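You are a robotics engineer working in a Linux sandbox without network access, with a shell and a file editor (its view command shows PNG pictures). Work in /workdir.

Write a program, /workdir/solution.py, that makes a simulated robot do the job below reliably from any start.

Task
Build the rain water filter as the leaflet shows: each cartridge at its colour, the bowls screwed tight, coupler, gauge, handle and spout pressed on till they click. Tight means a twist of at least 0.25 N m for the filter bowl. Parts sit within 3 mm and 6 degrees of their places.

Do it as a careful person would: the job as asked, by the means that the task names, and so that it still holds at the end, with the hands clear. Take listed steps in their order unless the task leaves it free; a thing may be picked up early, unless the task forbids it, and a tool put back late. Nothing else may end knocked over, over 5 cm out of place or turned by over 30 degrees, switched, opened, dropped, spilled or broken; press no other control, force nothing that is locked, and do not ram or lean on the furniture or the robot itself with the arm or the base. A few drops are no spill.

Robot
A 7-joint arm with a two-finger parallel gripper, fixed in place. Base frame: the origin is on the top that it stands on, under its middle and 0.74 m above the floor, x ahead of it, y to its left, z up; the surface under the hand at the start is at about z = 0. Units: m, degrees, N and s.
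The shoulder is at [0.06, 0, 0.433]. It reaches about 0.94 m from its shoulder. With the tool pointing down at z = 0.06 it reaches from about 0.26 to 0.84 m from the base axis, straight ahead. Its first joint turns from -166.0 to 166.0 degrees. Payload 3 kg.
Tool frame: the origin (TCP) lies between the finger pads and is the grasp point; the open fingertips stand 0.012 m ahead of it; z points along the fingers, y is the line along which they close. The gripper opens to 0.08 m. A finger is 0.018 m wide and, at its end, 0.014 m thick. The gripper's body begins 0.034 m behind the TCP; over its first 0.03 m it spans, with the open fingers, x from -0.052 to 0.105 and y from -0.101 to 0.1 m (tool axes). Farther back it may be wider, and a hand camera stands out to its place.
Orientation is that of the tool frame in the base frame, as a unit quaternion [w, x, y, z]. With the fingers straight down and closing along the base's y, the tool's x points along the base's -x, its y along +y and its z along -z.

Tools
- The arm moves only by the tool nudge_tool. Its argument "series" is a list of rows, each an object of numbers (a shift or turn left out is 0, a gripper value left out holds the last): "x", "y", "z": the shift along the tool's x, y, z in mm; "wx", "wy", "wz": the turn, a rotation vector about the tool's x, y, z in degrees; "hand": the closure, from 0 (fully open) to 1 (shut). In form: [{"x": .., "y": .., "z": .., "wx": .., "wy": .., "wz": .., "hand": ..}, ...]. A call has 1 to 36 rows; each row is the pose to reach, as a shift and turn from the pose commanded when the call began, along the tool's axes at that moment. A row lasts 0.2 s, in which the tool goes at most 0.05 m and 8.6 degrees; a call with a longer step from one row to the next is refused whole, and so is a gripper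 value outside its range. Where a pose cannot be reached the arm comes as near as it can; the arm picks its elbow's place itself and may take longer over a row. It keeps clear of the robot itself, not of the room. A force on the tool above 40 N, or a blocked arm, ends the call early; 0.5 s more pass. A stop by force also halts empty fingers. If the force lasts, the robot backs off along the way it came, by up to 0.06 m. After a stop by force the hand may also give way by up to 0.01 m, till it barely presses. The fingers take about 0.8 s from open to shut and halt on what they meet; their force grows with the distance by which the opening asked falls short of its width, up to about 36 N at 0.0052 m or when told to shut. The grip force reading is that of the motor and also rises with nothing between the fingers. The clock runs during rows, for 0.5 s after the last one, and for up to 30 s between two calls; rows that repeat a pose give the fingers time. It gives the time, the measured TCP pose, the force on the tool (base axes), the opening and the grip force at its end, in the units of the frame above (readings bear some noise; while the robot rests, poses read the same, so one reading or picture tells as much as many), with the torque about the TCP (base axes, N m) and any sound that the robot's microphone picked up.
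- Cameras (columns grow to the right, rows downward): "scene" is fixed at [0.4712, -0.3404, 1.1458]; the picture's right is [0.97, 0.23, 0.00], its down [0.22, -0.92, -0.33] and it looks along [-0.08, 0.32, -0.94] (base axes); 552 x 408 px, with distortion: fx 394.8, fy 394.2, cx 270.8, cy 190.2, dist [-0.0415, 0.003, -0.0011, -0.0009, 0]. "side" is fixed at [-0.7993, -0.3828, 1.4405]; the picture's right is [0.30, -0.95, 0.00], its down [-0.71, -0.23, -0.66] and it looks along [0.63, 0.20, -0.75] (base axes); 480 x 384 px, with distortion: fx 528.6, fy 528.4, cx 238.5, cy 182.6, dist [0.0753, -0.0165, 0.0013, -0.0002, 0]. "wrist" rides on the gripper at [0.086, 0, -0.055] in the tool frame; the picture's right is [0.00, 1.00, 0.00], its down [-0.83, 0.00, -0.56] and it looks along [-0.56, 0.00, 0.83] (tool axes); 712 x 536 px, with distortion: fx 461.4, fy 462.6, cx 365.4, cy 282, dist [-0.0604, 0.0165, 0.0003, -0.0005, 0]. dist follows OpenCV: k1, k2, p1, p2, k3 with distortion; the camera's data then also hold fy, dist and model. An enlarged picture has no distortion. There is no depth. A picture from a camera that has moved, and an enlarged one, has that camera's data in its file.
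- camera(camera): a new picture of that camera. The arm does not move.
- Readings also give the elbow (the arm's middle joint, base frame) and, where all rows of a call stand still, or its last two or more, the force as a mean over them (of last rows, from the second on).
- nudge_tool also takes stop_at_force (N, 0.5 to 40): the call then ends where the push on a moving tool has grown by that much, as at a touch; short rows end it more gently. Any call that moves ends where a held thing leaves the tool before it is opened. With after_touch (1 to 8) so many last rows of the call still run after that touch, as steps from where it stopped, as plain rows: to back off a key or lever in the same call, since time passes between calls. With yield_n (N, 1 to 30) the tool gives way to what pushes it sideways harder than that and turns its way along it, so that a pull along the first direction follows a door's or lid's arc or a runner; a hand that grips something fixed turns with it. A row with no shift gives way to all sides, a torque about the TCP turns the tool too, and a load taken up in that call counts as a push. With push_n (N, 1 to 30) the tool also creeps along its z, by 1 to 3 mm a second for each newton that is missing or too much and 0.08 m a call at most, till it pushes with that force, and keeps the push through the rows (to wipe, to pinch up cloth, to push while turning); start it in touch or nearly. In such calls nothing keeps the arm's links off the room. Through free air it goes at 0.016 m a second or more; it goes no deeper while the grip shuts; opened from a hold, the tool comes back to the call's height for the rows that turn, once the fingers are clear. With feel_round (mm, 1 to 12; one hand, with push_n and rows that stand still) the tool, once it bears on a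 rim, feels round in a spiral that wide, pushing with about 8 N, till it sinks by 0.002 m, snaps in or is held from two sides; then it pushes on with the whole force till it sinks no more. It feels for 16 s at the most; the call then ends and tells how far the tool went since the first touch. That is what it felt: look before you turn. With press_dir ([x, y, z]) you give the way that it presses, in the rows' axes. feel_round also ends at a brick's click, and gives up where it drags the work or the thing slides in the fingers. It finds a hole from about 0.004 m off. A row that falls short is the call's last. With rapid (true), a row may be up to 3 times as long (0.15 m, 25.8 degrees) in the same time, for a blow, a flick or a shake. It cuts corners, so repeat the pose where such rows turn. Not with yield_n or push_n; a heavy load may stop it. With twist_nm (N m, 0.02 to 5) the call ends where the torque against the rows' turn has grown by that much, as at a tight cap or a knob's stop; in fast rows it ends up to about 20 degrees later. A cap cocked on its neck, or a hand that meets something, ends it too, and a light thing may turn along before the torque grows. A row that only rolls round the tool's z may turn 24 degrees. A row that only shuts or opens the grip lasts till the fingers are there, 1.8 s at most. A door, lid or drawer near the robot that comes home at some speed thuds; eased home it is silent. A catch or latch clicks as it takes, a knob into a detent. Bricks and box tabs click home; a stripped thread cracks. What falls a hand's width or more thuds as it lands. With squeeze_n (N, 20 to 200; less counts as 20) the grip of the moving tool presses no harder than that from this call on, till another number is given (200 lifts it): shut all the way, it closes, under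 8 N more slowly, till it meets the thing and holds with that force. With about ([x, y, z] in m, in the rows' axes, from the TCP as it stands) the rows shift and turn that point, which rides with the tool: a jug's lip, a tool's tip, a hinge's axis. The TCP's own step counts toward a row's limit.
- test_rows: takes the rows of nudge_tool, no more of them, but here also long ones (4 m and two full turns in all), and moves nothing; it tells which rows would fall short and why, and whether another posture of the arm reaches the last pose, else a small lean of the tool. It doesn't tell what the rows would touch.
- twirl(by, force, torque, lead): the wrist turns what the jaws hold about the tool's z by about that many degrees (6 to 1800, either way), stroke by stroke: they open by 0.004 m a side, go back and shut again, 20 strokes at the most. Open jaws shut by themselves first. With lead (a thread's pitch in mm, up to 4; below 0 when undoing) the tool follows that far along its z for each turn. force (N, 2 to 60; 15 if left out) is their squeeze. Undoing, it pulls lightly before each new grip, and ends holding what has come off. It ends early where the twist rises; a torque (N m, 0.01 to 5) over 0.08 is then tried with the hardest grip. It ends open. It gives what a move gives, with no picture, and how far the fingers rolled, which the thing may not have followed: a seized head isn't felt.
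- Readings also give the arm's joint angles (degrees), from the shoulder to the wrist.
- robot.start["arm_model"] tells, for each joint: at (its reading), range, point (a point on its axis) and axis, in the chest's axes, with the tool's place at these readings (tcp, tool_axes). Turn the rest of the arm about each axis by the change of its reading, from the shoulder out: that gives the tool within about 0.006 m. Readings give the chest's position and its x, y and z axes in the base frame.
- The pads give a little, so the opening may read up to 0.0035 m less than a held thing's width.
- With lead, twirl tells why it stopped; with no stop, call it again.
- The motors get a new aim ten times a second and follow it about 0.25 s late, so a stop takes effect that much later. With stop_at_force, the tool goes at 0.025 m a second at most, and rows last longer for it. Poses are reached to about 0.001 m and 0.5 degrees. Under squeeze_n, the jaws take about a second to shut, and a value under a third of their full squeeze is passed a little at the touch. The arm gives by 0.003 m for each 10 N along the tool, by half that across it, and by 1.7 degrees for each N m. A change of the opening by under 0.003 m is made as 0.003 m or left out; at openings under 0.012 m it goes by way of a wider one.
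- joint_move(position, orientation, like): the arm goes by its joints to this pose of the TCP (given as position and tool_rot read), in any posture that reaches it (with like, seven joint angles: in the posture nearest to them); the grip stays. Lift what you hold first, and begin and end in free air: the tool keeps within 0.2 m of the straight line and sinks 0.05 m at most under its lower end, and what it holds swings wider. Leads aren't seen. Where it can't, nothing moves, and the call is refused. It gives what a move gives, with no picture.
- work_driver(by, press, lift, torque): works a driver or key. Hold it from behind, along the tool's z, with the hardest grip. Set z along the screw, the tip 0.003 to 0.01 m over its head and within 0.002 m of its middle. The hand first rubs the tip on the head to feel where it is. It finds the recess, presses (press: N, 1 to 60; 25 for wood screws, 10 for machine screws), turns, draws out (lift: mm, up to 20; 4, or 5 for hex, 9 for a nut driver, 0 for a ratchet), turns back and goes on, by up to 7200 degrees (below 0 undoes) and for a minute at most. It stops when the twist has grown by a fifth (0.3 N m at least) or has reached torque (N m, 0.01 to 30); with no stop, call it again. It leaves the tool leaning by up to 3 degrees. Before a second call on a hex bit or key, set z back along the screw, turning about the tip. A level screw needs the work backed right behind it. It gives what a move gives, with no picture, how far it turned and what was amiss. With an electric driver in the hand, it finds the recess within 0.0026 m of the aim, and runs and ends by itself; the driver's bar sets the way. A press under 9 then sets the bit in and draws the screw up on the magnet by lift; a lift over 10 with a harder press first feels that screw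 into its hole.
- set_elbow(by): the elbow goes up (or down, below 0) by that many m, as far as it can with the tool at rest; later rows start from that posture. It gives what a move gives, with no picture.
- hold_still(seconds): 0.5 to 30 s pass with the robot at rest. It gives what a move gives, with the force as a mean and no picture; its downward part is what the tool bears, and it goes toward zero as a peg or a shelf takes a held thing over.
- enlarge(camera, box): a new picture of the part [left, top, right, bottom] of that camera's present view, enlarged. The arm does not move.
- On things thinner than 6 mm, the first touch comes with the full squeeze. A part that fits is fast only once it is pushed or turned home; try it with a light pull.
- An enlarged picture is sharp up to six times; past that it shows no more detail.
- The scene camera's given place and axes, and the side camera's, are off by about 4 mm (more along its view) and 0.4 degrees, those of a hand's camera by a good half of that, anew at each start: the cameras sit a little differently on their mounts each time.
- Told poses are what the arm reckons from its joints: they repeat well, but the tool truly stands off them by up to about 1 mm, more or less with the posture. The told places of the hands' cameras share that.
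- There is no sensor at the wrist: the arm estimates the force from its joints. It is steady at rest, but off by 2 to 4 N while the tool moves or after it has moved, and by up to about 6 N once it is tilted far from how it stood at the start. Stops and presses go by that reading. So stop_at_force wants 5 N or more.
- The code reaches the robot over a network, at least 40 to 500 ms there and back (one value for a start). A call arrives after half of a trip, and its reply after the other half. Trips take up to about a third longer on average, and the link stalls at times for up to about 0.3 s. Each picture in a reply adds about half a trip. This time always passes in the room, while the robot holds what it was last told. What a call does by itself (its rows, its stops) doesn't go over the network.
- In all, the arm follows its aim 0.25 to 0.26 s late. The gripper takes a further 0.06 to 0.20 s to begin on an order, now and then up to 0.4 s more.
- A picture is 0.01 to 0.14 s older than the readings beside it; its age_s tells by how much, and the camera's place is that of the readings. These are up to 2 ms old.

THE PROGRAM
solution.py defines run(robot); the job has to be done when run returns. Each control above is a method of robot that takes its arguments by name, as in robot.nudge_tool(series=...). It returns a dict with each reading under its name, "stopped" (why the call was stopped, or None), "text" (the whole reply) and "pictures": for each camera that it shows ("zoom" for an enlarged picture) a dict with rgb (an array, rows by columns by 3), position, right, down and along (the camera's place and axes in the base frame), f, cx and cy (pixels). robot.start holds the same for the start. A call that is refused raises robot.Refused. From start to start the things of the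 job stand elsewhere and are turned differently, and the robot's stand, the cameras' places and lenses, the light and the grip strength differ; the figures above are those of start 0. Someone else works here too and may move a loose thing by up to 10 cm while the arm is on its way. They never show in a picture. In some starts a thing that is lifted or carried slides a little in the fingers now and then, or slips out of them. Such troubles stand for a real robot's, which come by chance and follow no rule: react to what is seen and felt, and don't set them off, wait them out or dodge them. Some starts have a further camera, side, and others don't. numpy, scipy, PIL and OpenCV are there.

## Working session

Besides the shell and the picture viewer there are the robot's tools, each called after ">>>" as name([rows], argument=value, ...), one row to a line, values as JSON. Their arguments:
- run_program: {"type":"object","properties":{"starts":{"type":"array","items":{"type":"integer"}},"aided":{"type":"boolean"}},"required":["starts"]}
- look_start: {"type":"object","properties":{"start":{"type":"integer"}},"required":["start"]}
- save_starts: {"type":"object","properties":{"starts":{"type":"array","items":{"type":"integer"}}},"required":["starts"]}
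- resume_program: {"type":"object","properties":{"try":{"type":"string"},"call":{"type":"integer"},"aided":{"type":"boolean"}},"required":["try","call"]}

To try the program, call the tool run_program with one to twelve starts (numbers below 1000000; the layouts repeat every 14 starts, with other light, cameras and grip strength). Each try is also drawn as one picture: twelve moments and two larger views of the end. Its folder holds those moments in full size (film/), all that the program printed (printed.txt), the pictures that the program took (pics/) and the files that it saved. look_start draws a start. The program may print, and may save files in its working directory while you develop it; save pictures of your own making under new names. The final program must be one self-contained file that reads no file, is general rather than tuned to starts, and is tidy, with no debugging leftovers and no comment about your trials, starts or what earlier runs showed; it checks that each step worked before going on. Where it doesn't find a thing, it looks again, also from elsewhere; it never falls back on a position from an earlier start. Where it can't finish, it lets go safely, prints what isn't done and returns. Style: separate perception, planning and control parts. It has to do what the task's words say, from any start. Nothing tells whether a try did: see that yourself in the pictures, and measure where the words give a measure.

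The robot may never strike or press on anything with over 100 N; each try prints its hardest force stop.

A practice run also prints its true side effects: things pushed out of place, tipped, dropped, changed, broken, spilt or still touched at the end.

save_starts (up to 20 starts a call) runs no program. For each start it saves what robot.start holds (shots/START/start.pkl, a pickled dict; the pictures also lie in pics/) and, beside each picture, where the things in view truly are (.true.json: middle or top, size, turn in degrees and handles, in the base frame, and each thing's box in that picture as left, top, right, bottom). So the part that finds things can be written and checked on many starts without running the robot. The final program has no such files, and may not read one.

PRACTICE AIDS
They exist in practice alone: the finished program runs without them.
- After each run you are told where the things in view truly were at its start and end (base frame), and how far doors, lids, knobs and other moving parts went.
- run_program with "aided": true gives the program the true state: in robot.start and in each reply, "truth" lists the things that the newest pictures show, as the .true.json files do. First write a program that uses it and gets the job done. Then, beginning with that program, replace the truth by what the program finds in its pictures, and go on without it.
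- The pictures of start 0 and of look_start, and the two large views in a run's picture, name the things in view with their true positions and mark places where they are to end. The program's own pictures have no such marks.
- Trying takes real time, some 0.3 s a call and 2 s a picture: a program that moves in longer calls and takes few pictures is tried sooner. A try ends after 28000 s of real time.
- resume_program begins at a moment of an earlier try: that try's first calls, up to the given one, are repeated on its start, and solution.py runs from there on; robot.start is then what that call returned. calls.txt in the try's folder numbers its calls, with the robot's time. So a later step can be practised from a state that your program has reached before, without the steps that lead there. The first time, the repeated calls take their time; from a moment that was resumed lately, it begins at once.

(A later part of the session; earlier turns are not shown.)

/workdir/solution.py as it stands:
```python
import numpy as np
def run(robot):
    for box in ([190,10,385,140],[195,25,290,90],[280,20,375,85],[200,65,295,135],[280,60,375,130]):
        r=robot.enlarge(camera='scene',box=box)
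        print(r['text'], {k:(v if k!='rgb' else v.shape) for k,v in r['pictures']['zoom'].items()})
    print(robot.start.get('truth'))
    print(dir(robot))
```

View /tmp/l.png

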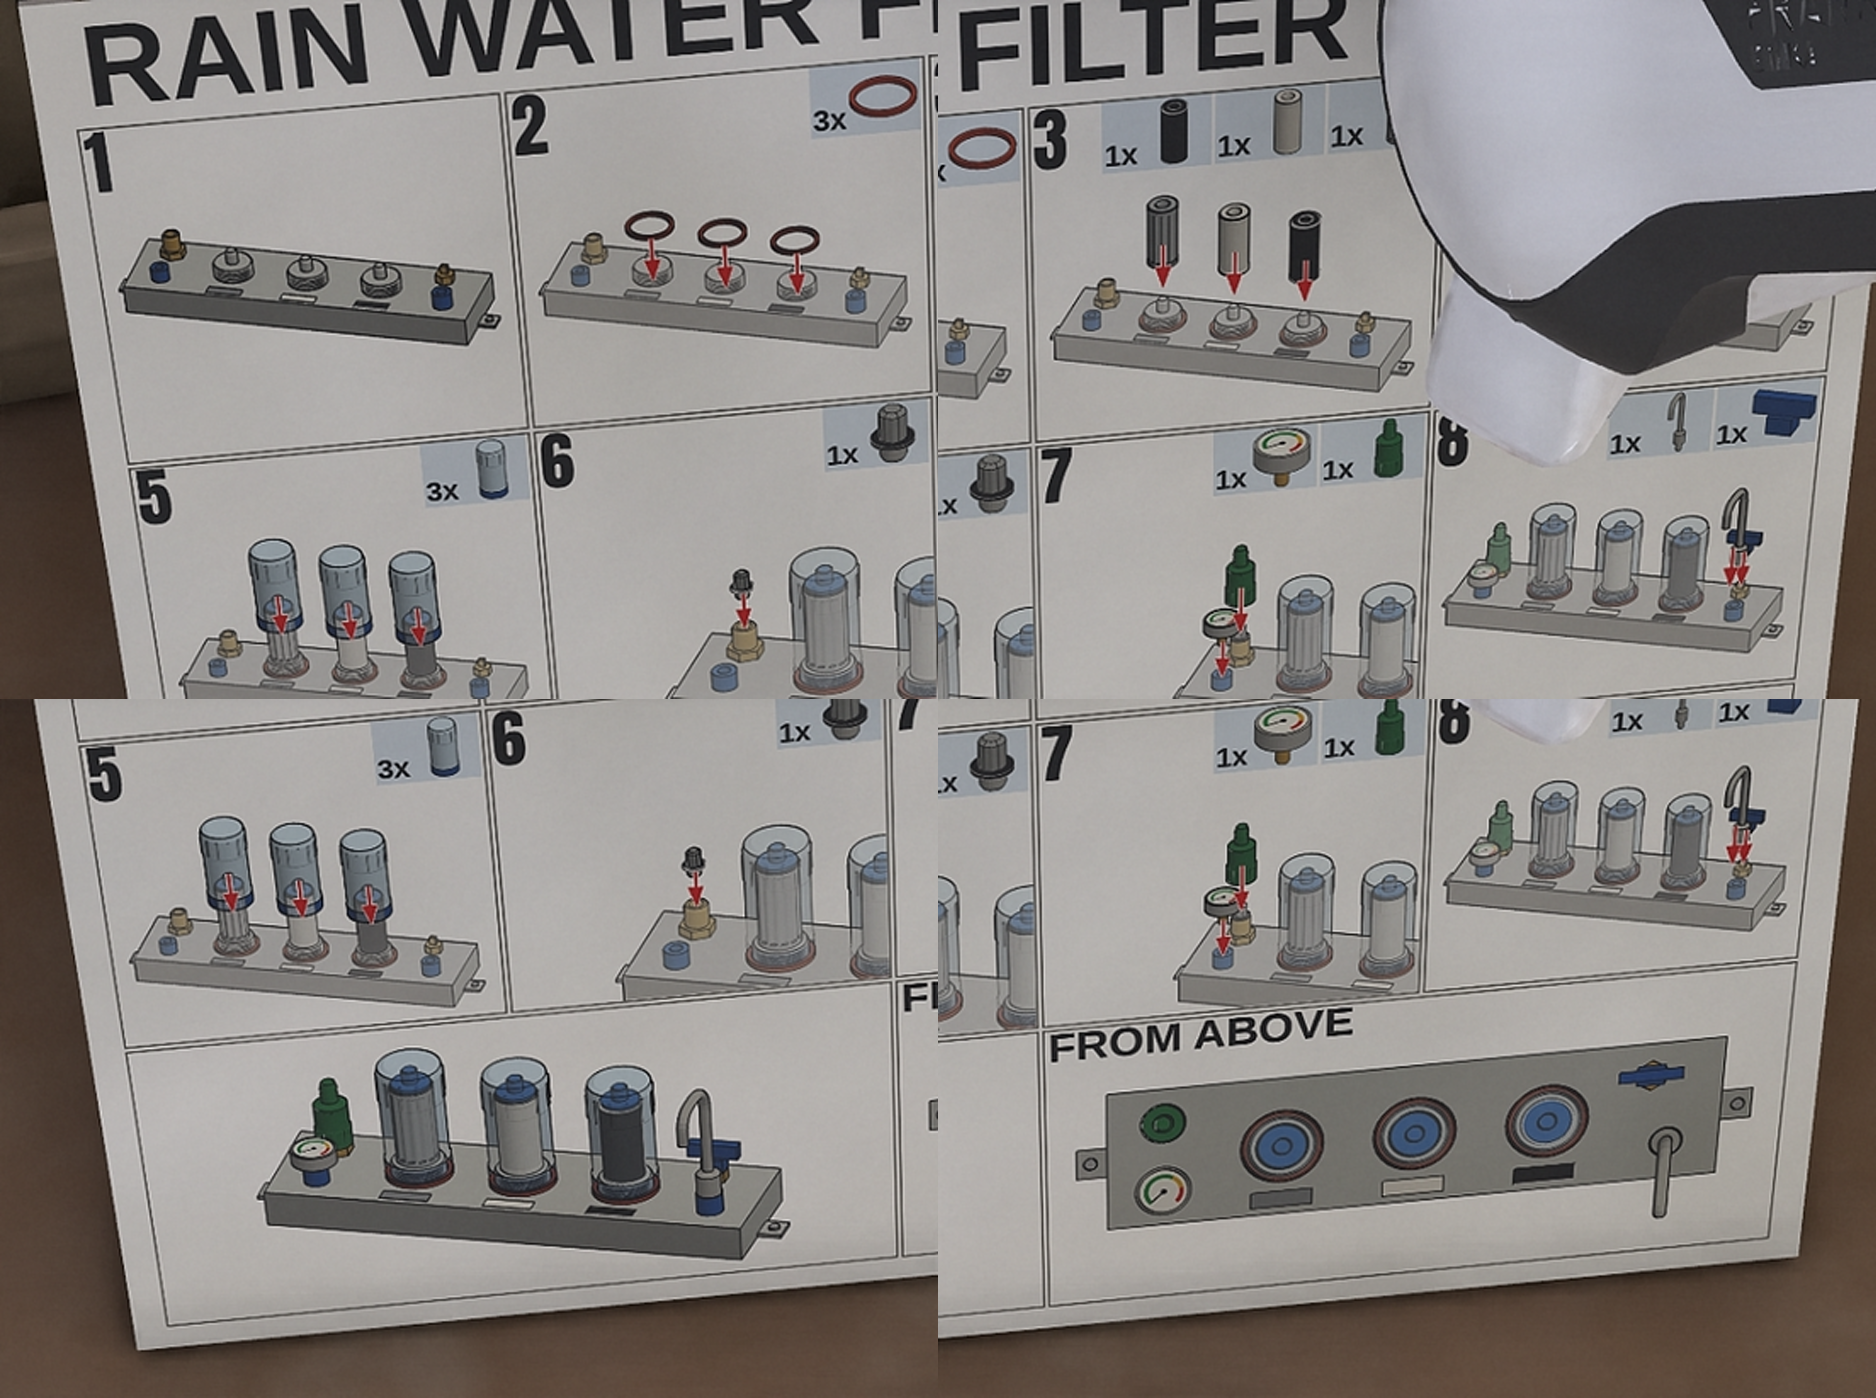

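```bash
cd /workdir; cat > /tmp/t.py <<'E'
import json, numpy as np, glob
for s in range(14):
    T={}
    for f in glob.glob(f'shots/{s}/pics/*.true.json'):
        for t in json.load(open(f))['things']:
            T[(t['name'],tuple(t['centre']))]=t
    print('---',s)
    out=[]
    for k in sorted(T):
        t=T[k]
        ex={a:b for a,b in t.items() if a not in('name','centre','size','yaw','tilt','foot_top_z','box')}
        n=t['name'].replace('cartridge','c').replace('filter ','').replace('bowl seal','seal').replace('pressure ','').replace('hose ','').replace('inlet ','').replace('tap ','')
        out.append(f"{n}({t['centre'][0]:.2f},{t['centre'][1]:.2f},{t['centre'][2]:.3f} y{t['yaw']:.0f} t{t['tilt']}){ex or ''}")
    print(' '.join(out))
E
python3 /tmp/t.py
```

```text
--- 0
seal(0.42,-0.07,0.018 y-145 t0) seal(0.50,-0.01,0.018 y-145 t0) seal(0.58,0.04,0.018 y-145 t0) carbon c(0.53,0.29,0.045 y-40 t0) c plug(0.15,-0.37,0.014 y-161 t0) c plug(0.17,0.03,0.014 y-131 t0) c plug(0.34,-0.18,0.014 y-76 t0) bowl(0.62,0.22,0.065 y-173 t0) bowl(0.73,0.35,0.029 y-59 t90) bowl(0.88,0.24,0.029 y-100 t90) coupler(0.22,-0.18,0.062 y-131 t0) strainer(0.09,-0.39,0.014 y-139 t0) mesh c(0.75,0.20,0.045 y-179 t0) gauge(0.13,-0.18,0.028 y-131 t0) sediment c(0.68,0.09,0.045 y-41 t0) handle(0.09,-0.23,0.041 y-131 t0)
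--- 1
seal(0.33,0.31,0.018 y-94 t0) seal(0.34,0.41,0.018 y-94 t0) seal(0.35,0.50,0.018 y-94 t0) carbon c(-0.02,0.48,0.045 y-132 t0) c plug(0.35,0.25,0.014 y-13 t0) c plug(0.36,0.09,0.014 y152 t0) c plug(0.40,0.02,0.014 y93 t0) bowl(0.09,0.73,0.029 y69 t90) bowl(0.25,0.83,0.029 y-115 t90) bowl(0.30,0.69,0.065 y-68 t0) coupler(0.30,-0.03,0.062 y-90 t0) strainer(0.36,-0.08,0.014 y-115 t0) mesh c(0.17,0.60,0.045 y-71 t0) gauge(0.23,-0.09,0.028 y-90 t0) sediment c(0.30,0.59,0.045 y-62 t0) handle(0.23,-0.15,0.041 y-90 t0)
--- 2
seal(0.33,0.08,0.018 y-100 t0) seal(0.35,0.17,0.018 y-100 t0) seal(0.36,0.27,0.018 y-100 t0) carbon c(0.03,0.28,0.045 y-175 t0) c plug(0.06,-0.34,0.029 y-97 t0) c plug(0.14,-0.17,0.014 y-84 t0) c plug(0.41,-0.08,0.014 y98 t0) bowl(-0.03,0.40,0.029 y-8 t90) bowl(0.09,0.56,0.029 y86 t90) bowl(0.35,0.57,0.029 y78 t90) coupler(0.20,-0.23,0.062 y-97 t0) strainer(0.40,-0.23,0.014 y30 t0) mesh c(0.25,0.53,0.045 y-7 t0) gauge(0.13,-0.28,0.028 y-97 t0) sediment c(0.32,0.37,0.045 y5 t0) handle(0.12,-0.34,0.041 y-97 t0)
--- 3
seal(0.34,0.02,0.018 y-92 t0) seal(0.34,0.11,0.018 y-92 t0) seal(0.35,0.21,0.018 y-92 t0) carbon c(0.14,0.40,0.045 y122 t0) c plug(0.24,-0.14,0.014 y172 t0) c plug(0.36,-0.34,0.014 y-120 t0) c plug(0.41,-0.22,0.014 y-176 t0) bowl(-0.03,0.50,0.029 y101 t90) bowl(0.21,0.48,0.065 y-69 t0) bowl(0.25,0.64,0.029 y51 t90) coupler(0.23,-0.24,0.062 y-111 t0) strainer(0.32,-0.07,0.014 y28 t0) mesh c(0.31,0.39,0.045 y124 t0) gauge(0.15,-0.28,0.028 y-111 t0) sediment c(0.30,0.49,0.045 y-170 t0) handle(0.13,-0.34,0.041 y-111 t0)
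--- 4
seal(0.38,-0.09,0.018 y-135 t0) seal(0.45,-0.02,0.018 y-135 t0) seal(0.51,0.04,0.018 y-135 t0) carbon c(0.48,0.33,0.045 y58 t0) c plug(0.18,0.03,0.014 y85 t0) c plug(0.24,0.07,0.014 y-138 t0) c plug(0.32,-0.17,0.014 y64 t0) bowl(0.59,0.45,0.029 y-118 t90) bowl(0.66,0.33,0.065 y-110 t0) bowl(0.77,0.40,0.029 y101 t90) coupler(0.24,-0.24,0.062 y-140 t0) strainer(0.45,-0.13,0.014 y86 t0) mesh c(0.57,0.12,0.045 y-112 t0) gauge(0.16,-0.23,0.028 y-140 t0) sediment c(0.63,0.21,0.045 y-161 t0) handle(0.11,-0.27,0.041 y-140 t0)
--- 5
seal(0.38,-0.07,0.018 y-139 t0) seal(0.46,-0.01,0.018 y-139 t0) seal(0.53,0.06,0.018 y-139 t0) carbon c(0.38,0.30,0.045 y-43 t0) c plug(0.25,0.09,0.014 y-51 t0) c plug(0.27,-0.22,0.014 y158 t0) c plug(0.37,-0.20,0.014 y-10 t0) bowl(0.57,0.44,0.029 y138 t90) bowl(0.70,0.36,0.065 y-141 t0) bowl(0.80,0.29,0.029 y-19 t90) coupler(0.21,-0.24,0.062 y-132 t0) mesh c(0.58,0.29,0.045 y-158 t0) gauge(0.12,-0.25,0.028 y-132 t0) sediment c(0.61,0.20,0.045 y117 t0) swan neck spout(0.10,-0.36,0.085 y-42 t2) handle(0.08,-0.29,0.041 y-132 t0)
--- 6
seal(0.43,-0.12,0.018 y-133 t0) seal(0.50,-0.04,0.018 y-133 t0) seal(0.56,0.02,0.018 y-133 t0) carbon c(0.45,0.36,0.045 y93 t0) c plug(0.18,-0.07,0.014 y37 t0) c plug(0.19,0.04,0.014 y16 t0) c plug(0.24,-0.12,0.014 y-30 t0) bowl(0.70,0.40,0.029 y-143 t90) bowl(0.77,0.19,0.029 y158 t90) bowl(0.81,0.35,0.029 y74 t90) coupler(0.19,-0.25,0.062 y-144 t0) strainer(0.26,-0.22,0.010 y169 t65) mesh c(0.62,0.23,0.045 y-170 t0) gauge(0.10,-0.23,0.028 y-144 t0) sediment c(0.67,0.08,0.045 y-135 t0) handle(0.05,-0.27,0.041 y-144 t0)
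--- 7
seal(0.33,-0.05,0.018 y-95 t0) seal(0.34,0.05,0.018 y-95 t0) seal(0.35,0.14,0.018 y-95 t0) carbon c(0.08,0.33,0.045 y131 t0) c plug(0.25,-0.12,0.014 y128 t0) c plug(0.37,-0.32,0.014 y23 t0) c plug(0.41,-0.21,0.014 y-113 t0) bowl(0.04,0.48,0.029 y-150 t90) bowl(0.21,0.58,0.029 y49 t90) bowl(0.44,0.41,0.065 y-102 t0) coupler(0.23,-0.25,0.062 y-111 t0) strainer(0.25,-0.31,0.014 y-175 t0) mesh c(0.29,0.47,0.045 y130 t0) gauge(0.15,-0.28,0.028 y-111 t0) sediment c(0.21,0.43,0.045 y-147 t0) handle(0.13,-0.34,0.041 y-111 t0)
--- 8
seal(0.40,-0.08,0.018 y-149 t0) seal(0.48,-0.03,0.018 y-149 t0) seal(0.56,0.02,0.018 y-149 t0) carbon c(0.45,0.30,0.045 y-101 t0) c plug(0.19,0.01,0.014 y4 t0) c plug(0.28,-0.15,0.014 y-95 t0) c plug(0.29,0.10,0.014 y114 t0) bowl(0.62,0.35,0.029 y-54 t90) bowl(0.68,0.49,0.029 y120 t90) bowl(0.76,0.25,0.029 y-98 t90) coupler(0.21,-0.20,0.062 y-122 t0) strainer(0.31,-0.27,0.014 y57 t0) mesh c(0.57,0.28,0.045 y39 t0) gauge(0.12,-0.22,0.028 y-122 t0) sediment c(0.63,0.13,0.045 y3 t0) handle(0.09,-0.28,0.041 y-122 t0)
--- 9
seal(0.34,0.05,0.018 y-91 t0) seal(0.34,0.14,0.018 y-91 t0) seal(0.34,0.24,0.018 y-91 t0) carbon c(0.12,0.33,0.045 y-1 t0) c plug(0.25,-0.14,0.014 y-38 t41) c plug(0.32,-0.22,0.014 y-169 t0) c plug(0.41,-0.26,0.014 y11 t0) bowl(0.08,0.60,0.029 y18 t90) bowl(0.23,0.50,0.029 y80 t90) bowl(0.42,0.57,0.029 y147 t90) coupler(0.26,-0.23,0.062 y-100 t0) strainer(0.35,-0.12,0.014 y116 t0) mesh c(0.26,0.36,0.045 y11 t0) gauge(0.19,-0.28,0.028 y-100 t0) sediment c(0.37,0.36,0.045 y-34 t0) handle(0.18,-0.34,0.041 y-100 t0)
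--- 10
seal(0.38,-0.34,0.018 y-175 t0) seal(0.48,-0.33,0.018 y-175 t0) seal(0.57,-0.32,0.018 y-175 t0) carbon c(0.69,-0.09,0.045 y172 t0) c plug(0.18,-0.41,0.014 y-122 t0) c plug(0.19,-0.17,0.014 y118 t42) c plug(0.23,-0.30,0.014 y-7 t0) bowl(0.81,-0.35,0.029 y119 t90) bowl(0.88,-0.11,0.029 y-29 t90) bowl(0.89,-0.30,0.065 y-161 t0) coupler(0.13,-0.28,0.062 y-177 t0) strainer(0.31,-0.35,0.014 y-127 t0) mesh c(0.80,-0.22,0.045 y-153 t0) gauge(0.06,-0.22,0.028 y-177 t0) sediment c(0.68,-0.32,0.045 y11 t0) handle(0.00,-0.22,0.041 y-177 t0)
--- 11
seal(0.47,-0.03,0.018 y-133 t0) seal(0.53,0.04,0.018 y-133 t0) seal(0.60,0.11,0.018 y-133 t0) carbon c(0.61,0.38,0.045 y42 t0) c plug(0.23,-0.04,0.014 y-122 t0) c plug(0.26,0.12,0.014 y-76 t0) c plug(0.32,-0.26,0.014 y119 t42) bowl(0.55,0.47,0.029 y154 t90) bowl(0.80,0.41,0.029 y-45 t90) bowl(0.86,0.27,0.029 y77 t90) coupler(0.29,-0.13,0.062 y-111 t0) strainer(0.42,-0.19,0.014 y100 t0) mesh c(0.68,0.21,0.045 y88 t0) gauge(0.21,-0.16,0.028 y-111 t0) sediment c(0.72,0.34,0.045 y-31 t0) handle(0.19,-0.22,0.041 y-111 t0)
--- 12
seal(0.40,-0.12,0.018 y-133 t0) seal(0.46,-0.04,0.018 y-133 t0) seal(0.53,0.03,0.018 y-133 t0) carbon c(0.54,0.33,0.045 y-47 t0) c plug(0.17,-0.07,0.014 y-92 t0) c plug(0.26,0.10,0.014 y125 t0) c plug(0.30,-0.15,0.014 y68 t0) bowl(0.61,0.47,0.029 y148 t90) bowl(0.78,0.41,0.029 y-53 t90) bowl(0.83,0.25,0.029 y-159 t90) coupler(0.22,-0.20,0.062 y-135 t0) strainer(0.21,-0.32,0.014 y118 t0) mesh c(0.67,0.27,0.045 y-76 t0) gauge(0.13,-0.20,0.028 y-135 t0) sediment c(0.67,0.16,0.045 y163 t0) handle(0.09,-0.24,0.041 y-135 t0)
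--- 13
seal(0.34,0.10,0.018 y-101 t0) seal(0.36,0.19,0.018 y-101 t0) seal(0.37,0.28,0.018 y-101 t0) carbon c(0.07,0.35,0.045 y-123 t0) c plug(0.33,-0.07,0.014 y178 t0) c plug(0.37,-0.31,0.014 y-125 t0) c plug(0.40,-0.22,0.014 y-173 t0) bowl(0.15,0.54,0.029 y89 t90) bowl(0.26,0.56,0.029 y66 t90) bowl(0.41,0.51,0.029 y-137 t90) coupler(0.26,-0.17,0.062 y-89 t0) strainer(0.41,-0.06,0.014 y-160 t0) mesh c(0.26,0.42,0.045 y113 t0) gauge(0.20,-0.24,0.028 y-89 t0) sediment c(0.39,0.41,0.045 y172 t0) handle(0.20,-0.30,0.041 y-89 t0)
```

```bash
cd /workdir; cat > /tmp/t.py <<'E'
import pickle, json, numpy as np, cv2, glob
ims=[]
for s in range(14):
    d=pickle.load(open(f'shots/{s}/start.pkl','rb'))
    m=d['arm_model']
    T={}
    for f in glob.glob(f'shots/{s}/pics/*.true.json'):
        for t in json.load(open(f))['things']:
            T[(t['name'],tuple(t['centre']))]=t
    sh=np.array(d['chest position'])+np.array(d['chest axes']).T@np.array(m['point'][0])
    print(s,d['chest position'],d['chest axes'][0],m['point'][0],d['joint angles'],[round(float(np.linalg.norm(np.array(k[1])-sh)),3) for k in T if k[0]=='filter bowl'])
    ims.append(d['pictures']['side']['rgb'][:,:,::-1])
ims+= [ims[0]*0]*2
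cv2.imwrite('/tmp/m0.png',np.vstack([np.hstack(ims[i*4:i*4+4]) for i in range(4)]))
E
python3 /tmp/t.py
```

```text
0 [0.0001, -0.0, 0.4329] [1.0, 0.0002, 0.0] [0.06, 0.0, 0.0] [36.5, -6.5, 3.1, 137.3, 0.5, 49.2, 39.3] [0.703, 0.859, 0.946]
1 [0.0001, 0.0, 0.4333] [1.0, -0.0002, 0.0] [0.06, 0.0, 0.0] [0.9, -8.7, 2.9, 151.8, 0.8, 36.8, 3.3] [0.838, 0.938, 0.817]
2 [-0.0, -0.0001, 0.4328] [1.0, 0.0, 0.0] [0.06, 0.0, 0.0] [58.4, -7.7, 3.4, 138.2, 0.6, 49.5, 61.3] [0.579, 0.695, 0.756]
3 [0.0002, 0.0001, 0.433] [1.0, -0.0002, 0.0] [0.06, 0.0, 0.0] [0.6, -10.3, 2.5, 140.1, 0.6, 50.1, 2.7] [0.65, 0.623, 0.778]
4 [0.0001, 0.0, 0.433] [1.0, 0.0002, 0.0] [0.06, 0.0, 0.0] [28.8, -15.1, 2.1, 145.0, 0.7, 50.1, 30.4] [0.803, 0.774, 0.91]
5 [0.0, -0.0, 0.4331] [1.0, 0.0002, 0.0] [0.06, 0.0, 0.0] [40.4, -12.0, 2.1, 145.2, 0.6, 46.8, 42.1] [0.789, 0.82, 0.891]
6 [-0.0001, 0.0, 0.4329] [1.0, 0.0002, 0.0] [0.06, 0.0, 0.0] [-35.9, -1.9, -0.2, 143.6, 0.0, 38.3, -36.1] [0.856, 0.924, 0.839]
7 [0.0001, -0.0, 0.4329] [1.0, -0.0002, 0.0] [0.06, 0.0, 0.0] [7.8, 4.6, 0.7, 137.4, -0.1, 38.1, 8.5] [0.631, 0.725, 0.671]
8 [-0.0, 0.0001, 0.4329] [1.0, 0.0, 0.0] [0.06, 0.0, 0.0] [43.3, 3.8, 0.3, 137.5, 0.1, 38.7, 43.7] [0.888, 0.772, 0.844]
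9 [-0.0001, 0.0, 0.4331] [1.0, -0.0002, 0.0] [0.06, 0.0, 0.0] [65.3, -7.7, 2.4, 141.1, 0.4, 46.7, 67.4] [0.728, 0.664, 0.782]
10 [0.0, -0.0002, 0.4331] [1.0, -0.0004, 0.0] [0.06, 0.0, 0.0] [12.4, -19.5, -42.1, 145.1, -16.8, 50.9, -17.3] [0.92, 0.955, 0.917]
11 [0.0001, 0.0001, 0.4329] [1.0, 0.0002, 0.0] [0.06, 0.0, 0.0] [14.3, -17.4, -44.5, 146.4, -16.5, 47.4, -17.6] [0.793, 0.937, 0.94]
12 [0.0001, -0.0001, 0.4331] [1.0, 0.0002, 0.0] [0.06, 0.0, 0.0] [10.0, -8.3, -15.4, 150.4, -3.6, 37.7, -2.4] [0.826, 0.924, 0.904]
13 [-0.0001, 0.0002, 0.4329] [1.0, -0.0002, 0.0] [0.06, 0.0, 0.0] [46.4, -2.1, 1.3, 148.0, 0.1, 34.1, 47.6] [0.68, 0.721, 0.741]
```

View /tmp/m0.png

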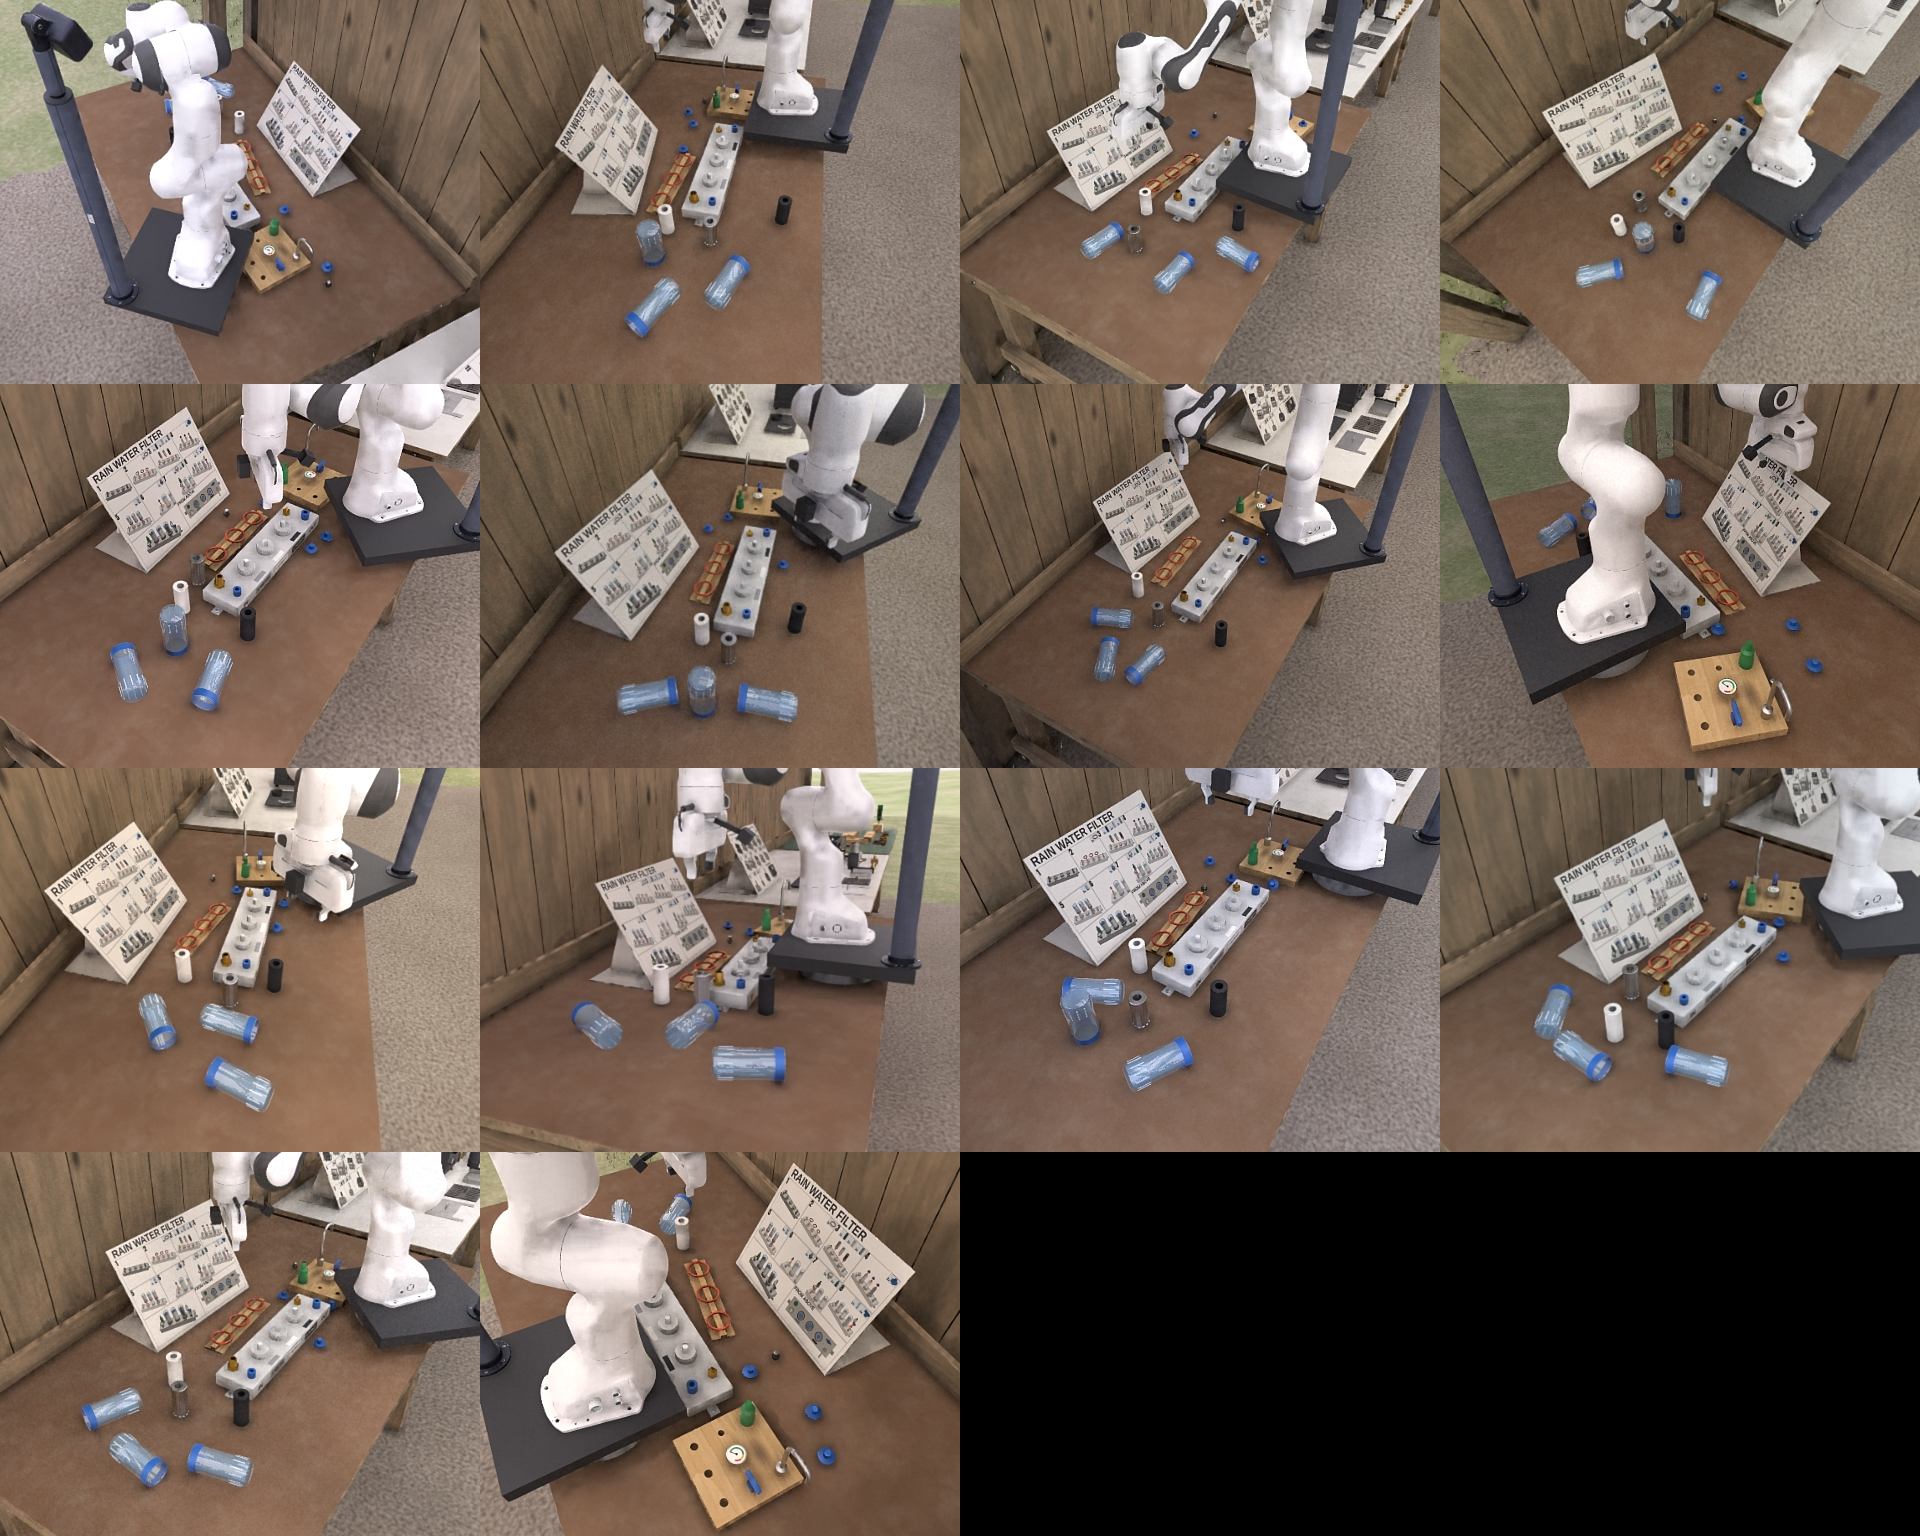

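```bash
mkdir -p /workdir/dev && cd /workdir && cat > dev/kin0.py <<'E'
import numpy as np, time, pickle
from scipy.spatial.transform import Rotation as Rot
def quat_R(q): return Rot.from_quat([q[1],q[2],q[3],q[0]]).as_matrix()
def R_quat(R):
    q=Rot.from_matrix(R).as_quat(); return [float(q[3]),float(q[0]),float(q[1]),float(q[2])]
def rot(axis,deg): 
    a=np.array(axis,float); return Rot.from_rotvec(a/np.linalg.norm(a)*np.radians(deg)).as_matrix()
CAM_P=np.array([0.086,0,-0.055]); CAM_R=np.array([[0,1,0],[-0.828,0,-0.5608],[-0.5608,0,0.828]]).T
def look_pose(target,dist,az,el):
    """camera looks at target; az: horizontal direction of looking, el: degrees below the horizon"""
    a,e=np.radians(az),np.radians(el)
    along=np.array([np.cos(a)*np.cos(e),np.sin(a)*np.cos(e),-np.sin(e)])
    right=np.array([-np.sin(a),np.cos(a),0])
    Rc=np.array([right,np.cross(along,right),along]).T
    R=Rc@CAM_R.T
    u,_,v=np.linalg.svd(R); R=u@v
    return np.array(target)-dist*along-R@CAM_P,R
def proj(pic,P):
    d=np.array(P)-pic['position']
    x,y,z=d@pic['right'],d@pic['down'],d@pic['along']
    return np.array([pic['cx']+pic['f']*x/z,pic['cy']+pic['f']*y/z]),z
def zoom_on(robot,pic,P,half):
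    c,z=proj(pic,P); h=max(half*pic['f']/z,45); w=h*712/536
    b=[c[0]-w,c[1]-h,c[0]+w,c[1]+h]
    b=[float(max(0,b[0])),float(max(0,b[1])),float(min(712,b[2])),float(min(536,b[3]))]
    return robot.enlarge(camera='wrist',box=b)
E
cat dev/kin0.py > solution.py; cat >> solution.py <<'E'
def run(robot):
    def go(p,R):
        t=time.time()
        r=robot.joint_move(position=[float(v) for v in p],orientation=R_quat(R))
        print('jm',round(time.time()-t,2),r['time_s'],r['position'],r['joint angles'],r['stopped'])
        return r
    def cam():
        t=time.time(); r=robot.camera(camera='wrist'); print('cam',round(time.time()-t,2)); return r['pictures']['wrist']
    t=time.time(); r=robot.nudge_tool(series=[{'z':-20}]); print(time.time()-t, r['text'], list(r), list(r['pictures']))
    t=time.time(); r=robot.test_rows(series=[{'z':-20},{'x':-600}]); print(time.time()-t, r['text'], list(r))
    M=np.array([0.385,0.055,0.04])
    for tgt,d,az,el in [(M,0.4,135,88),(M+[.12,.12,0],0.25,135,88),(M-[.11,.11,0],0.25,135,88)]:
        try:
            go(*look_pose(tgt,d,az-180,el)); cam()
        except robot.Refused as e: print('refused',e)
E
```

```text
(no output)
```

>>> run_program(starts=[4])

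```text
start 4: the program ran to its end; ended at 6 s after 8 calls; force stops 0; side effects: none; picture: runs/003_start4/film.png
truly, at the start (base frame, m): bowl seal middle [0.512, 0.045, 0.018], turned -135.0 degrees; mesh cartridge middle [0.575, 0.121, 0.045], turned -112.0 degrees; cartridge plug middle [0.322, -0.165, 0.014], turned 64.0 degrees; bowl seal middle [0.445, -0.023, 0.018], turned -135.0 degrees; sediment cartridge middle [0.628, 0.212, 0.045], turned -161.0 degrees; cartridge plug middle [0.239, 0.068, 0.014], turned -138.0 degrees; bowl seal middle [0.378, -0.09, 0.018], turned -135.0 degrees; carbon cartridge middle [0.479, 0.328, 0.045], turned 58.0 degrees; cartridge plug middle [0.181, 0.027, 0.014], turned 85.0 degrees; inlet strainer middle [0.451, -0.133, 0.014], turned 86.0 degrees; filter bowl middle [0.586, 0.452, 0.029], turned -118.0 degrees; filter bowl middle [0.657, 0.328, 0.065], turned -110.0 degrees; filter bowl middle [0.771, 0.4, 0.029], turned 101.0 degrees; hose coupler middle [0.245, -0.241, 0.062], turned -140.0 degrees; pressure gauge middle [0.157, -0.234, 0.028], turned -140.0 degrees; tap handle middle [0.11, -0.274, 0.041], turned -140.0 degrees
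truly, at the end (base frame, m): bowl seal middle [0.512, 0.045, 0.018], turned -135.0 degrees; mesh cartridge middle [0.575, 0.121, 0.045], turned -112.0 degrees; cartridge plug middle [0.322, -0.165, 0.014], turned 64.0 degrees; bowl seal middle [0.445, -0.023, 0.018], turned -135.0 degrees; sediment cartridge middle [0.628, 0.212, 0.045], turned -161.0 degrees; cartridge plug middle [0.239, 0.068, 0.014], turned -138.0 degrees; bowl seal middle [0.378, -0.09, 0.018], turned -135.0 degrees; carbon cartridge middle [0.479, 0.328, 0.045], turned 58.0 degrees; cartridge plug middle [0.181, 0.027, 0.014], turned 85.0 degrees; inlet strainer middle [0.451, -0.133, 0.014], turned 86.0 degrees; filter bowl middle [0.586, 0.452, 0.029], turned -118.0 degrees; filter bowl middle [0.657, 0.328, 0.065], turned -110.0 degrees; filter bowl middle [0.771, 0.4, 0.029], turned 101.0 degrees; hose coupler middle [0.245, -0.241, 0.062], turned -140.0 degrees; pressure gauge middle [0.157, -0.234, 0.028], turned -140.0 degrees; tap handle middle [0.11, -0.274, 0.041], turned -140.0 degrees
0.4436759948730469 time_s: 0.8
position: [0.4313, 0.2223, 0.39]
tool_rot: [0.0, 0.0, 1.0, 0.0]
ft_force: [0.8, 0.6, -0.6]
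torque: [-0.09, 0.1, -0.08]
finger_gap: 0.0801
grip_force: 0.0
joint angles: [28.7, -16.9, 2.2, 143.4, 0.8, 53.5, 30.3]
elbow: [0.0471, -0.004, 0.7592]
joints allow a turn about the tool's z of: [90.0, -250.0]
chest position: [0.0001, 0.0, 0.433]
chest axes: [[1.0, 0.0, 0.0], [0.0, 1.0, 0.0], [0.0, 0.0, 1.0]] ['stopped', 'text', 'time_s', 'position', 'tool_rot', 'ft_force', 'torque', 'finger_gap', 'grip_force', 'joint angles', 'elbow', "joints allow a turn about the tool's z of", 'chest position', 'chest axes', 'pictures'] []
0.31560492515563965 would fall short: row 2 (row 2: the arm is stretched; short by 0.216 m and 0.0 degrees; no clear posture reaches the last pose from here) ['stopped', 'text', 'would fall short', 'pictures']
jm 0.7 2.2 [0.4057, 0.0337, 0.3474] [12.7, -13.9, -17.3, 145.6, 17.6, 73.4, 32.9] None
cam 0.81
jm 0.86 4.2 [0.5299, 0.1506, 0.1976] [12.2, 23.3, -2.0, 123.9, 32.1, 57.2, 31.7] None
cam 0.71
jm 0.99 6.3 [0.2995, -0.0802, 0.1976] [-19.5, -2.1, -4.9, 162.0, 13.9, 51.2, 8.8] None
cam 0.83
```

```bash
cd /workdir; cat > dev/mont.py <<'E'
import sys, cv2, numpy as np, glob
# usage: mont.py out cols scale files...
out,cols,sc=sys.argv[1],int(sys.argv[2]),float(sys.argv[3])
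I=[]
for f in sys.argv[4:]:
    im=cv2.imread(f); im=cv2.resize(im,None,fx=sc,fy=sc,interpolation=cv2.INTER_AREA if sc<1 else cv2.INTER_CUBIC)
    cv2.putText(im,f.split('/')[-1][:-4],(3,14),0,0.5,(0,255,255),1); I.append(im)
h=max(i.shape[0] for i in I); w=max(i.shape[1] for i in I)
rows=(len(I)+cols-1)//cols
M=np.zeros((rows*h,cols*w,3),np.uint8)
for k,i in enumerate(I): M[k//cols*h:k//cols*h+i.shape[0],k%cols*w:k%cols*w+i.shape[1]]=i
cv2.imwrite(out,M)
E
python3 dev/mont.py /tmp/m.png 3 0.9 runs/003_start4/pics/00[123]_wrist.png
```

```text
[ WARN:0@0.011] global loadsave.cpp:275 findDecoder imread_('runs/003_start4/pics/00[123]_wrist.png'): can't open/read file: check file path/integrity
Traceback (most recent call last):
  File "/workdir/dev/mont.py", line 6, in <module>
    im=cv2.imread(f); im=cv2.resize(im,None,fx=sc,fy=sc,interpolation=cv2.INTER_AREA if sc<1 else cv2.INTER_CUBIC)
                         ~~~~~~~~~~^^^^^^^^^^^^^^^^^^^^^^^^^^^^^^^^^^^^^^^^^^^^^^^^^^^^^^^^^^^^^^^^^^^^^^^^^^^^^^^
cv2.error: OpenCV(4.12.0) /io/opencv/modules/imgproc/src/resize.cpp:4208: error: (-215:Assertion failed) !ssize.empty() in function 'resize'
```

View /tmp/m.png

```text
The path /tmp/m.png does not exist. Please provide a valid path.
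```

```bash
cd /workdir; ls runs/003_start4/pics/; python3 dev/mont.py /tmp/m.png 3 0.9 $(ls runs/003_start4/pics/*wrist.png | tail -3)
```

```text
000_scene.json
000_scene.png
000_side.json
000_side.png
000_wrist.json
000_wrist.png
004_wrist.json
004_wrist.png
006_wrist.json
006_wrist.png
009_wrist.json
009_wrist.png
```

View /tmp/m.png

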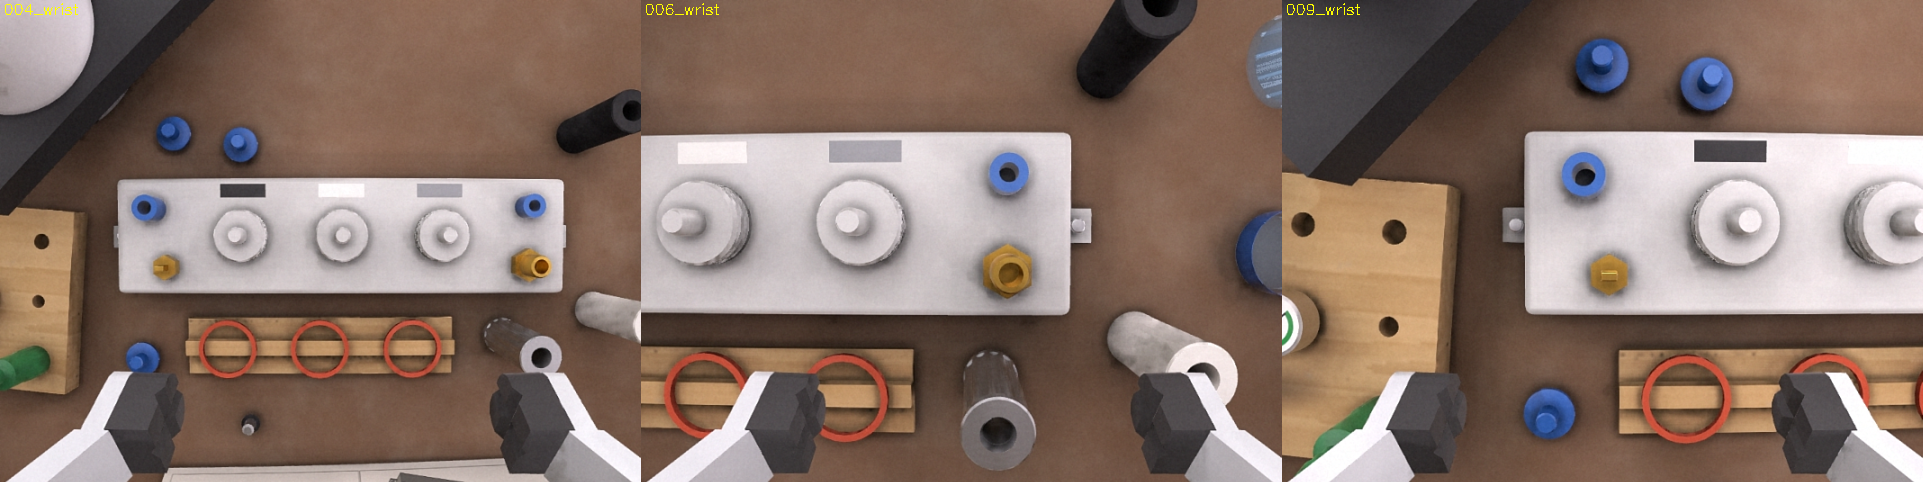

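```bash
mkdir -p /workdir/src && cd /workdir && cat > dev/fk_test.py <<'E'
import numpy as np, pickle
from scipy.spatial.transform import Rotation as Rot
DH=[(0,0.333,0),(0,0,-90),(0,0.316,90),(0.0825,0,90),(-0.0825,0.384,-90),(0,0,90),(0.088,0,90)]
def fk(q):
    q=np.array(q,float); t=np.radians([q[0],q[1],q[2],-q[3],q[4],180-q[5],q[6]])
    T=np.eye(4); T[:3,3]=[0.06,0,0.1]
    for (a,d,al),th in zip(DH,t):
        al=np.radians(al); ca,sa,c,s=np.cos(al),np.sin(al),np.cos(th),np.sin(th)
        T=T@np.array([[c,-s,0,a],[s*ca,c*ca,-sa,-d*sa],[s*sa,c*sa,ca,d*ca],[0,0,0,1]])
    return T
for s in range(14):
    d=pickle.load(open(f'shots/{s}/start.pkl','rb')); m=d['arm_model']
    T=fk(m['at']); q=d['tool_rot']; R=Rot.from_quat(q[1:]+q[:1]).as_matrix()
    print(np.round(T[:3,:3].T@(np.array(d['position'])-T[:3,3]),4), np.round(Rot.from_matrix(T[:3,:3].T@R).as_rotvec(degrees=True),2))
    w=d['pictures']['wrist']; print('   ',np.round(R.T@(w['position']-np.array(d['position'])),4),np.round(R.T@w['along'],4),w['f'],w['cx'],w['cy'],w['dist'])
E
python3 dev/fk_test.py
```

```text
[0.    0.    0.207] [-1.0000e-02  2.0000e-02  1.7998e+02]
    [ 0.0861 -0.0001 -0.0536] [-5.608e-01  3.000e-04  8.280e-01] 461.4 365.4 282.0 [-0.0604  0.0165  0.0003 -0.0005  0.    ]
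[0.000e+00 2.000e-04 2.071e-01] [ 2.0000e-02 -1.0000e-02 -1.7993e+02]
    [ 0.0859  0.0002 -0.0533] [-0.5638  0.0028  0.8259] 461.4 365.4 282.0 [-0.0604  0.0165  0.0003 -0.0005  0.    ]
[-1.000e-04 -1.000e-04  2.071e-01] [ 2.0000e-02 -8.0000e-02 -1.7995e+02]
    [ 0.0853 -0.0007 -0.0533] [-0.5637  0.0013  0.8259] 461.4 365.4 282.0 [-0.0604  0.0165  0.0003 -0.0005  0.    ]
[1.000e-04 1.000e-04 2.071e-01] [-3.0000e-02  1.0000e-02 -1.7992e+02]
    [ 0.0858  0.0001 -0.0538] [-5.607e-01  3.000e-04  8.280e-01] 461.4 365.4 282.0 [-0.0604  0.0165  0.0003 -0.0005  0.    ]
[1.00e-04 0.00e+00 2.07e-01] [ 2.0000e-02 -2.0000e-02  1.7999e+02]
    [ 0.0856  0.0004 -0.0535] [-5.609e-01 -4.000e-04  8.279e-01] 461.4 365.4 282.0 [-0.0604  0.0165  0.0003 -0.0005  0.    ]
[-1.000e-04  1.000e-04  2.071e-01] [ 1.0000e-02 -3.0000e-02  1.7998e+02]
    [ 0.0854  0.0002 -0.0538] [-5.631e-01  8.000e-04  8.264e-01] 461.4 365.4 282.0 [-0.0604  0.0165  0.0003 -0.0005  0.    ]
[-0.     -0.      0.2073] [-0.0e+00 -3.0e-02 -1.8e+02]
    [ 0.0852  0.     -0.0536] [-0.5628  0.0012  0.8266] 461.4 365.4 282.0 [-0.0604  0.0165  0.0003 -0.0005  0.    ]
[ 1.00e-04 -1.00e-04  2.07e-01] [  -0.     -0.   -179.93]
    [ 0.0857 -0.0001 -0.0533] [-0.5633  0.0011  0.8263] 461.4 365.4 282.0 [-0.0604  0.0165  0.0003 -0.0005  0.    ]
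[-0.00e+00 -1.00e-04  2.07e-01] [ 8.0000e-02 -3.0000e-02 -1.7994e+02]
    [ 0.0853 -0.0003 -0.0534] [-5.629e-01  7.000e-04  8.266e-01] 461.4 365.4 282.0 [-0.0604  0.0165  0.0003 -0.0005  0.    ]
[-1.00e-04 -0.00e+00  2.07e-01] [ 1.0000e-02 -4.0000e-02  1.7997e+02]
    [ 0.0857 -0.0004 -0.0534] [-0.562  -0.0012  0.8272] 461.4 365.4 282.0 [-0.0604  0.0165  0.0003 -0.0005  0.    ]
[-1.000e-04  1.000e-04  2.071e-01] [-1.0000e-02 -5.0000e-02  1.7998e+02]
    [ 0.0854  0.0002 -0.0535] [-5.626e-01 -5.000e-04  8.267e-01] 461.4 365.4 282.0 [-0.0604  0.0165  0.0003 -0.0005  0.    ]
[ 0.000e+00 -1.000e-04  2.071e-01] [-0.0000e+00  3.0000e-02  1.7999e+02]
    [ 0.0852  0.     -0.0537] [-0.5634  0.      0.8262] 461.4 365.4 282.0 [-0.0604  0.0165  0.0003 -0.0005  0.    ]
[-1.00e-04 -2.00e-04  2.07e-01] [ 2.0000e-02 -0.0000e+00  1.7996e+02]
    [ 0.0857 -0.0003 -0.0537] [-0.5612  0.      0.8277] 461.4 365.4 282.0 [-0.0604  0.0165  0.0003 -0.0005  0.    ]
[ 0.     -0.      0.2071] [ 5.0000e-02 -6.0000e-02  1.7998e+02]
    [ 0.0856 -0.0002 -0.0536] [-0.5619  0.0013  0.8272] 461.4 365.4 282.0 [-0.0604  0.0165  0.0003 -0.0005  0.    ]
```

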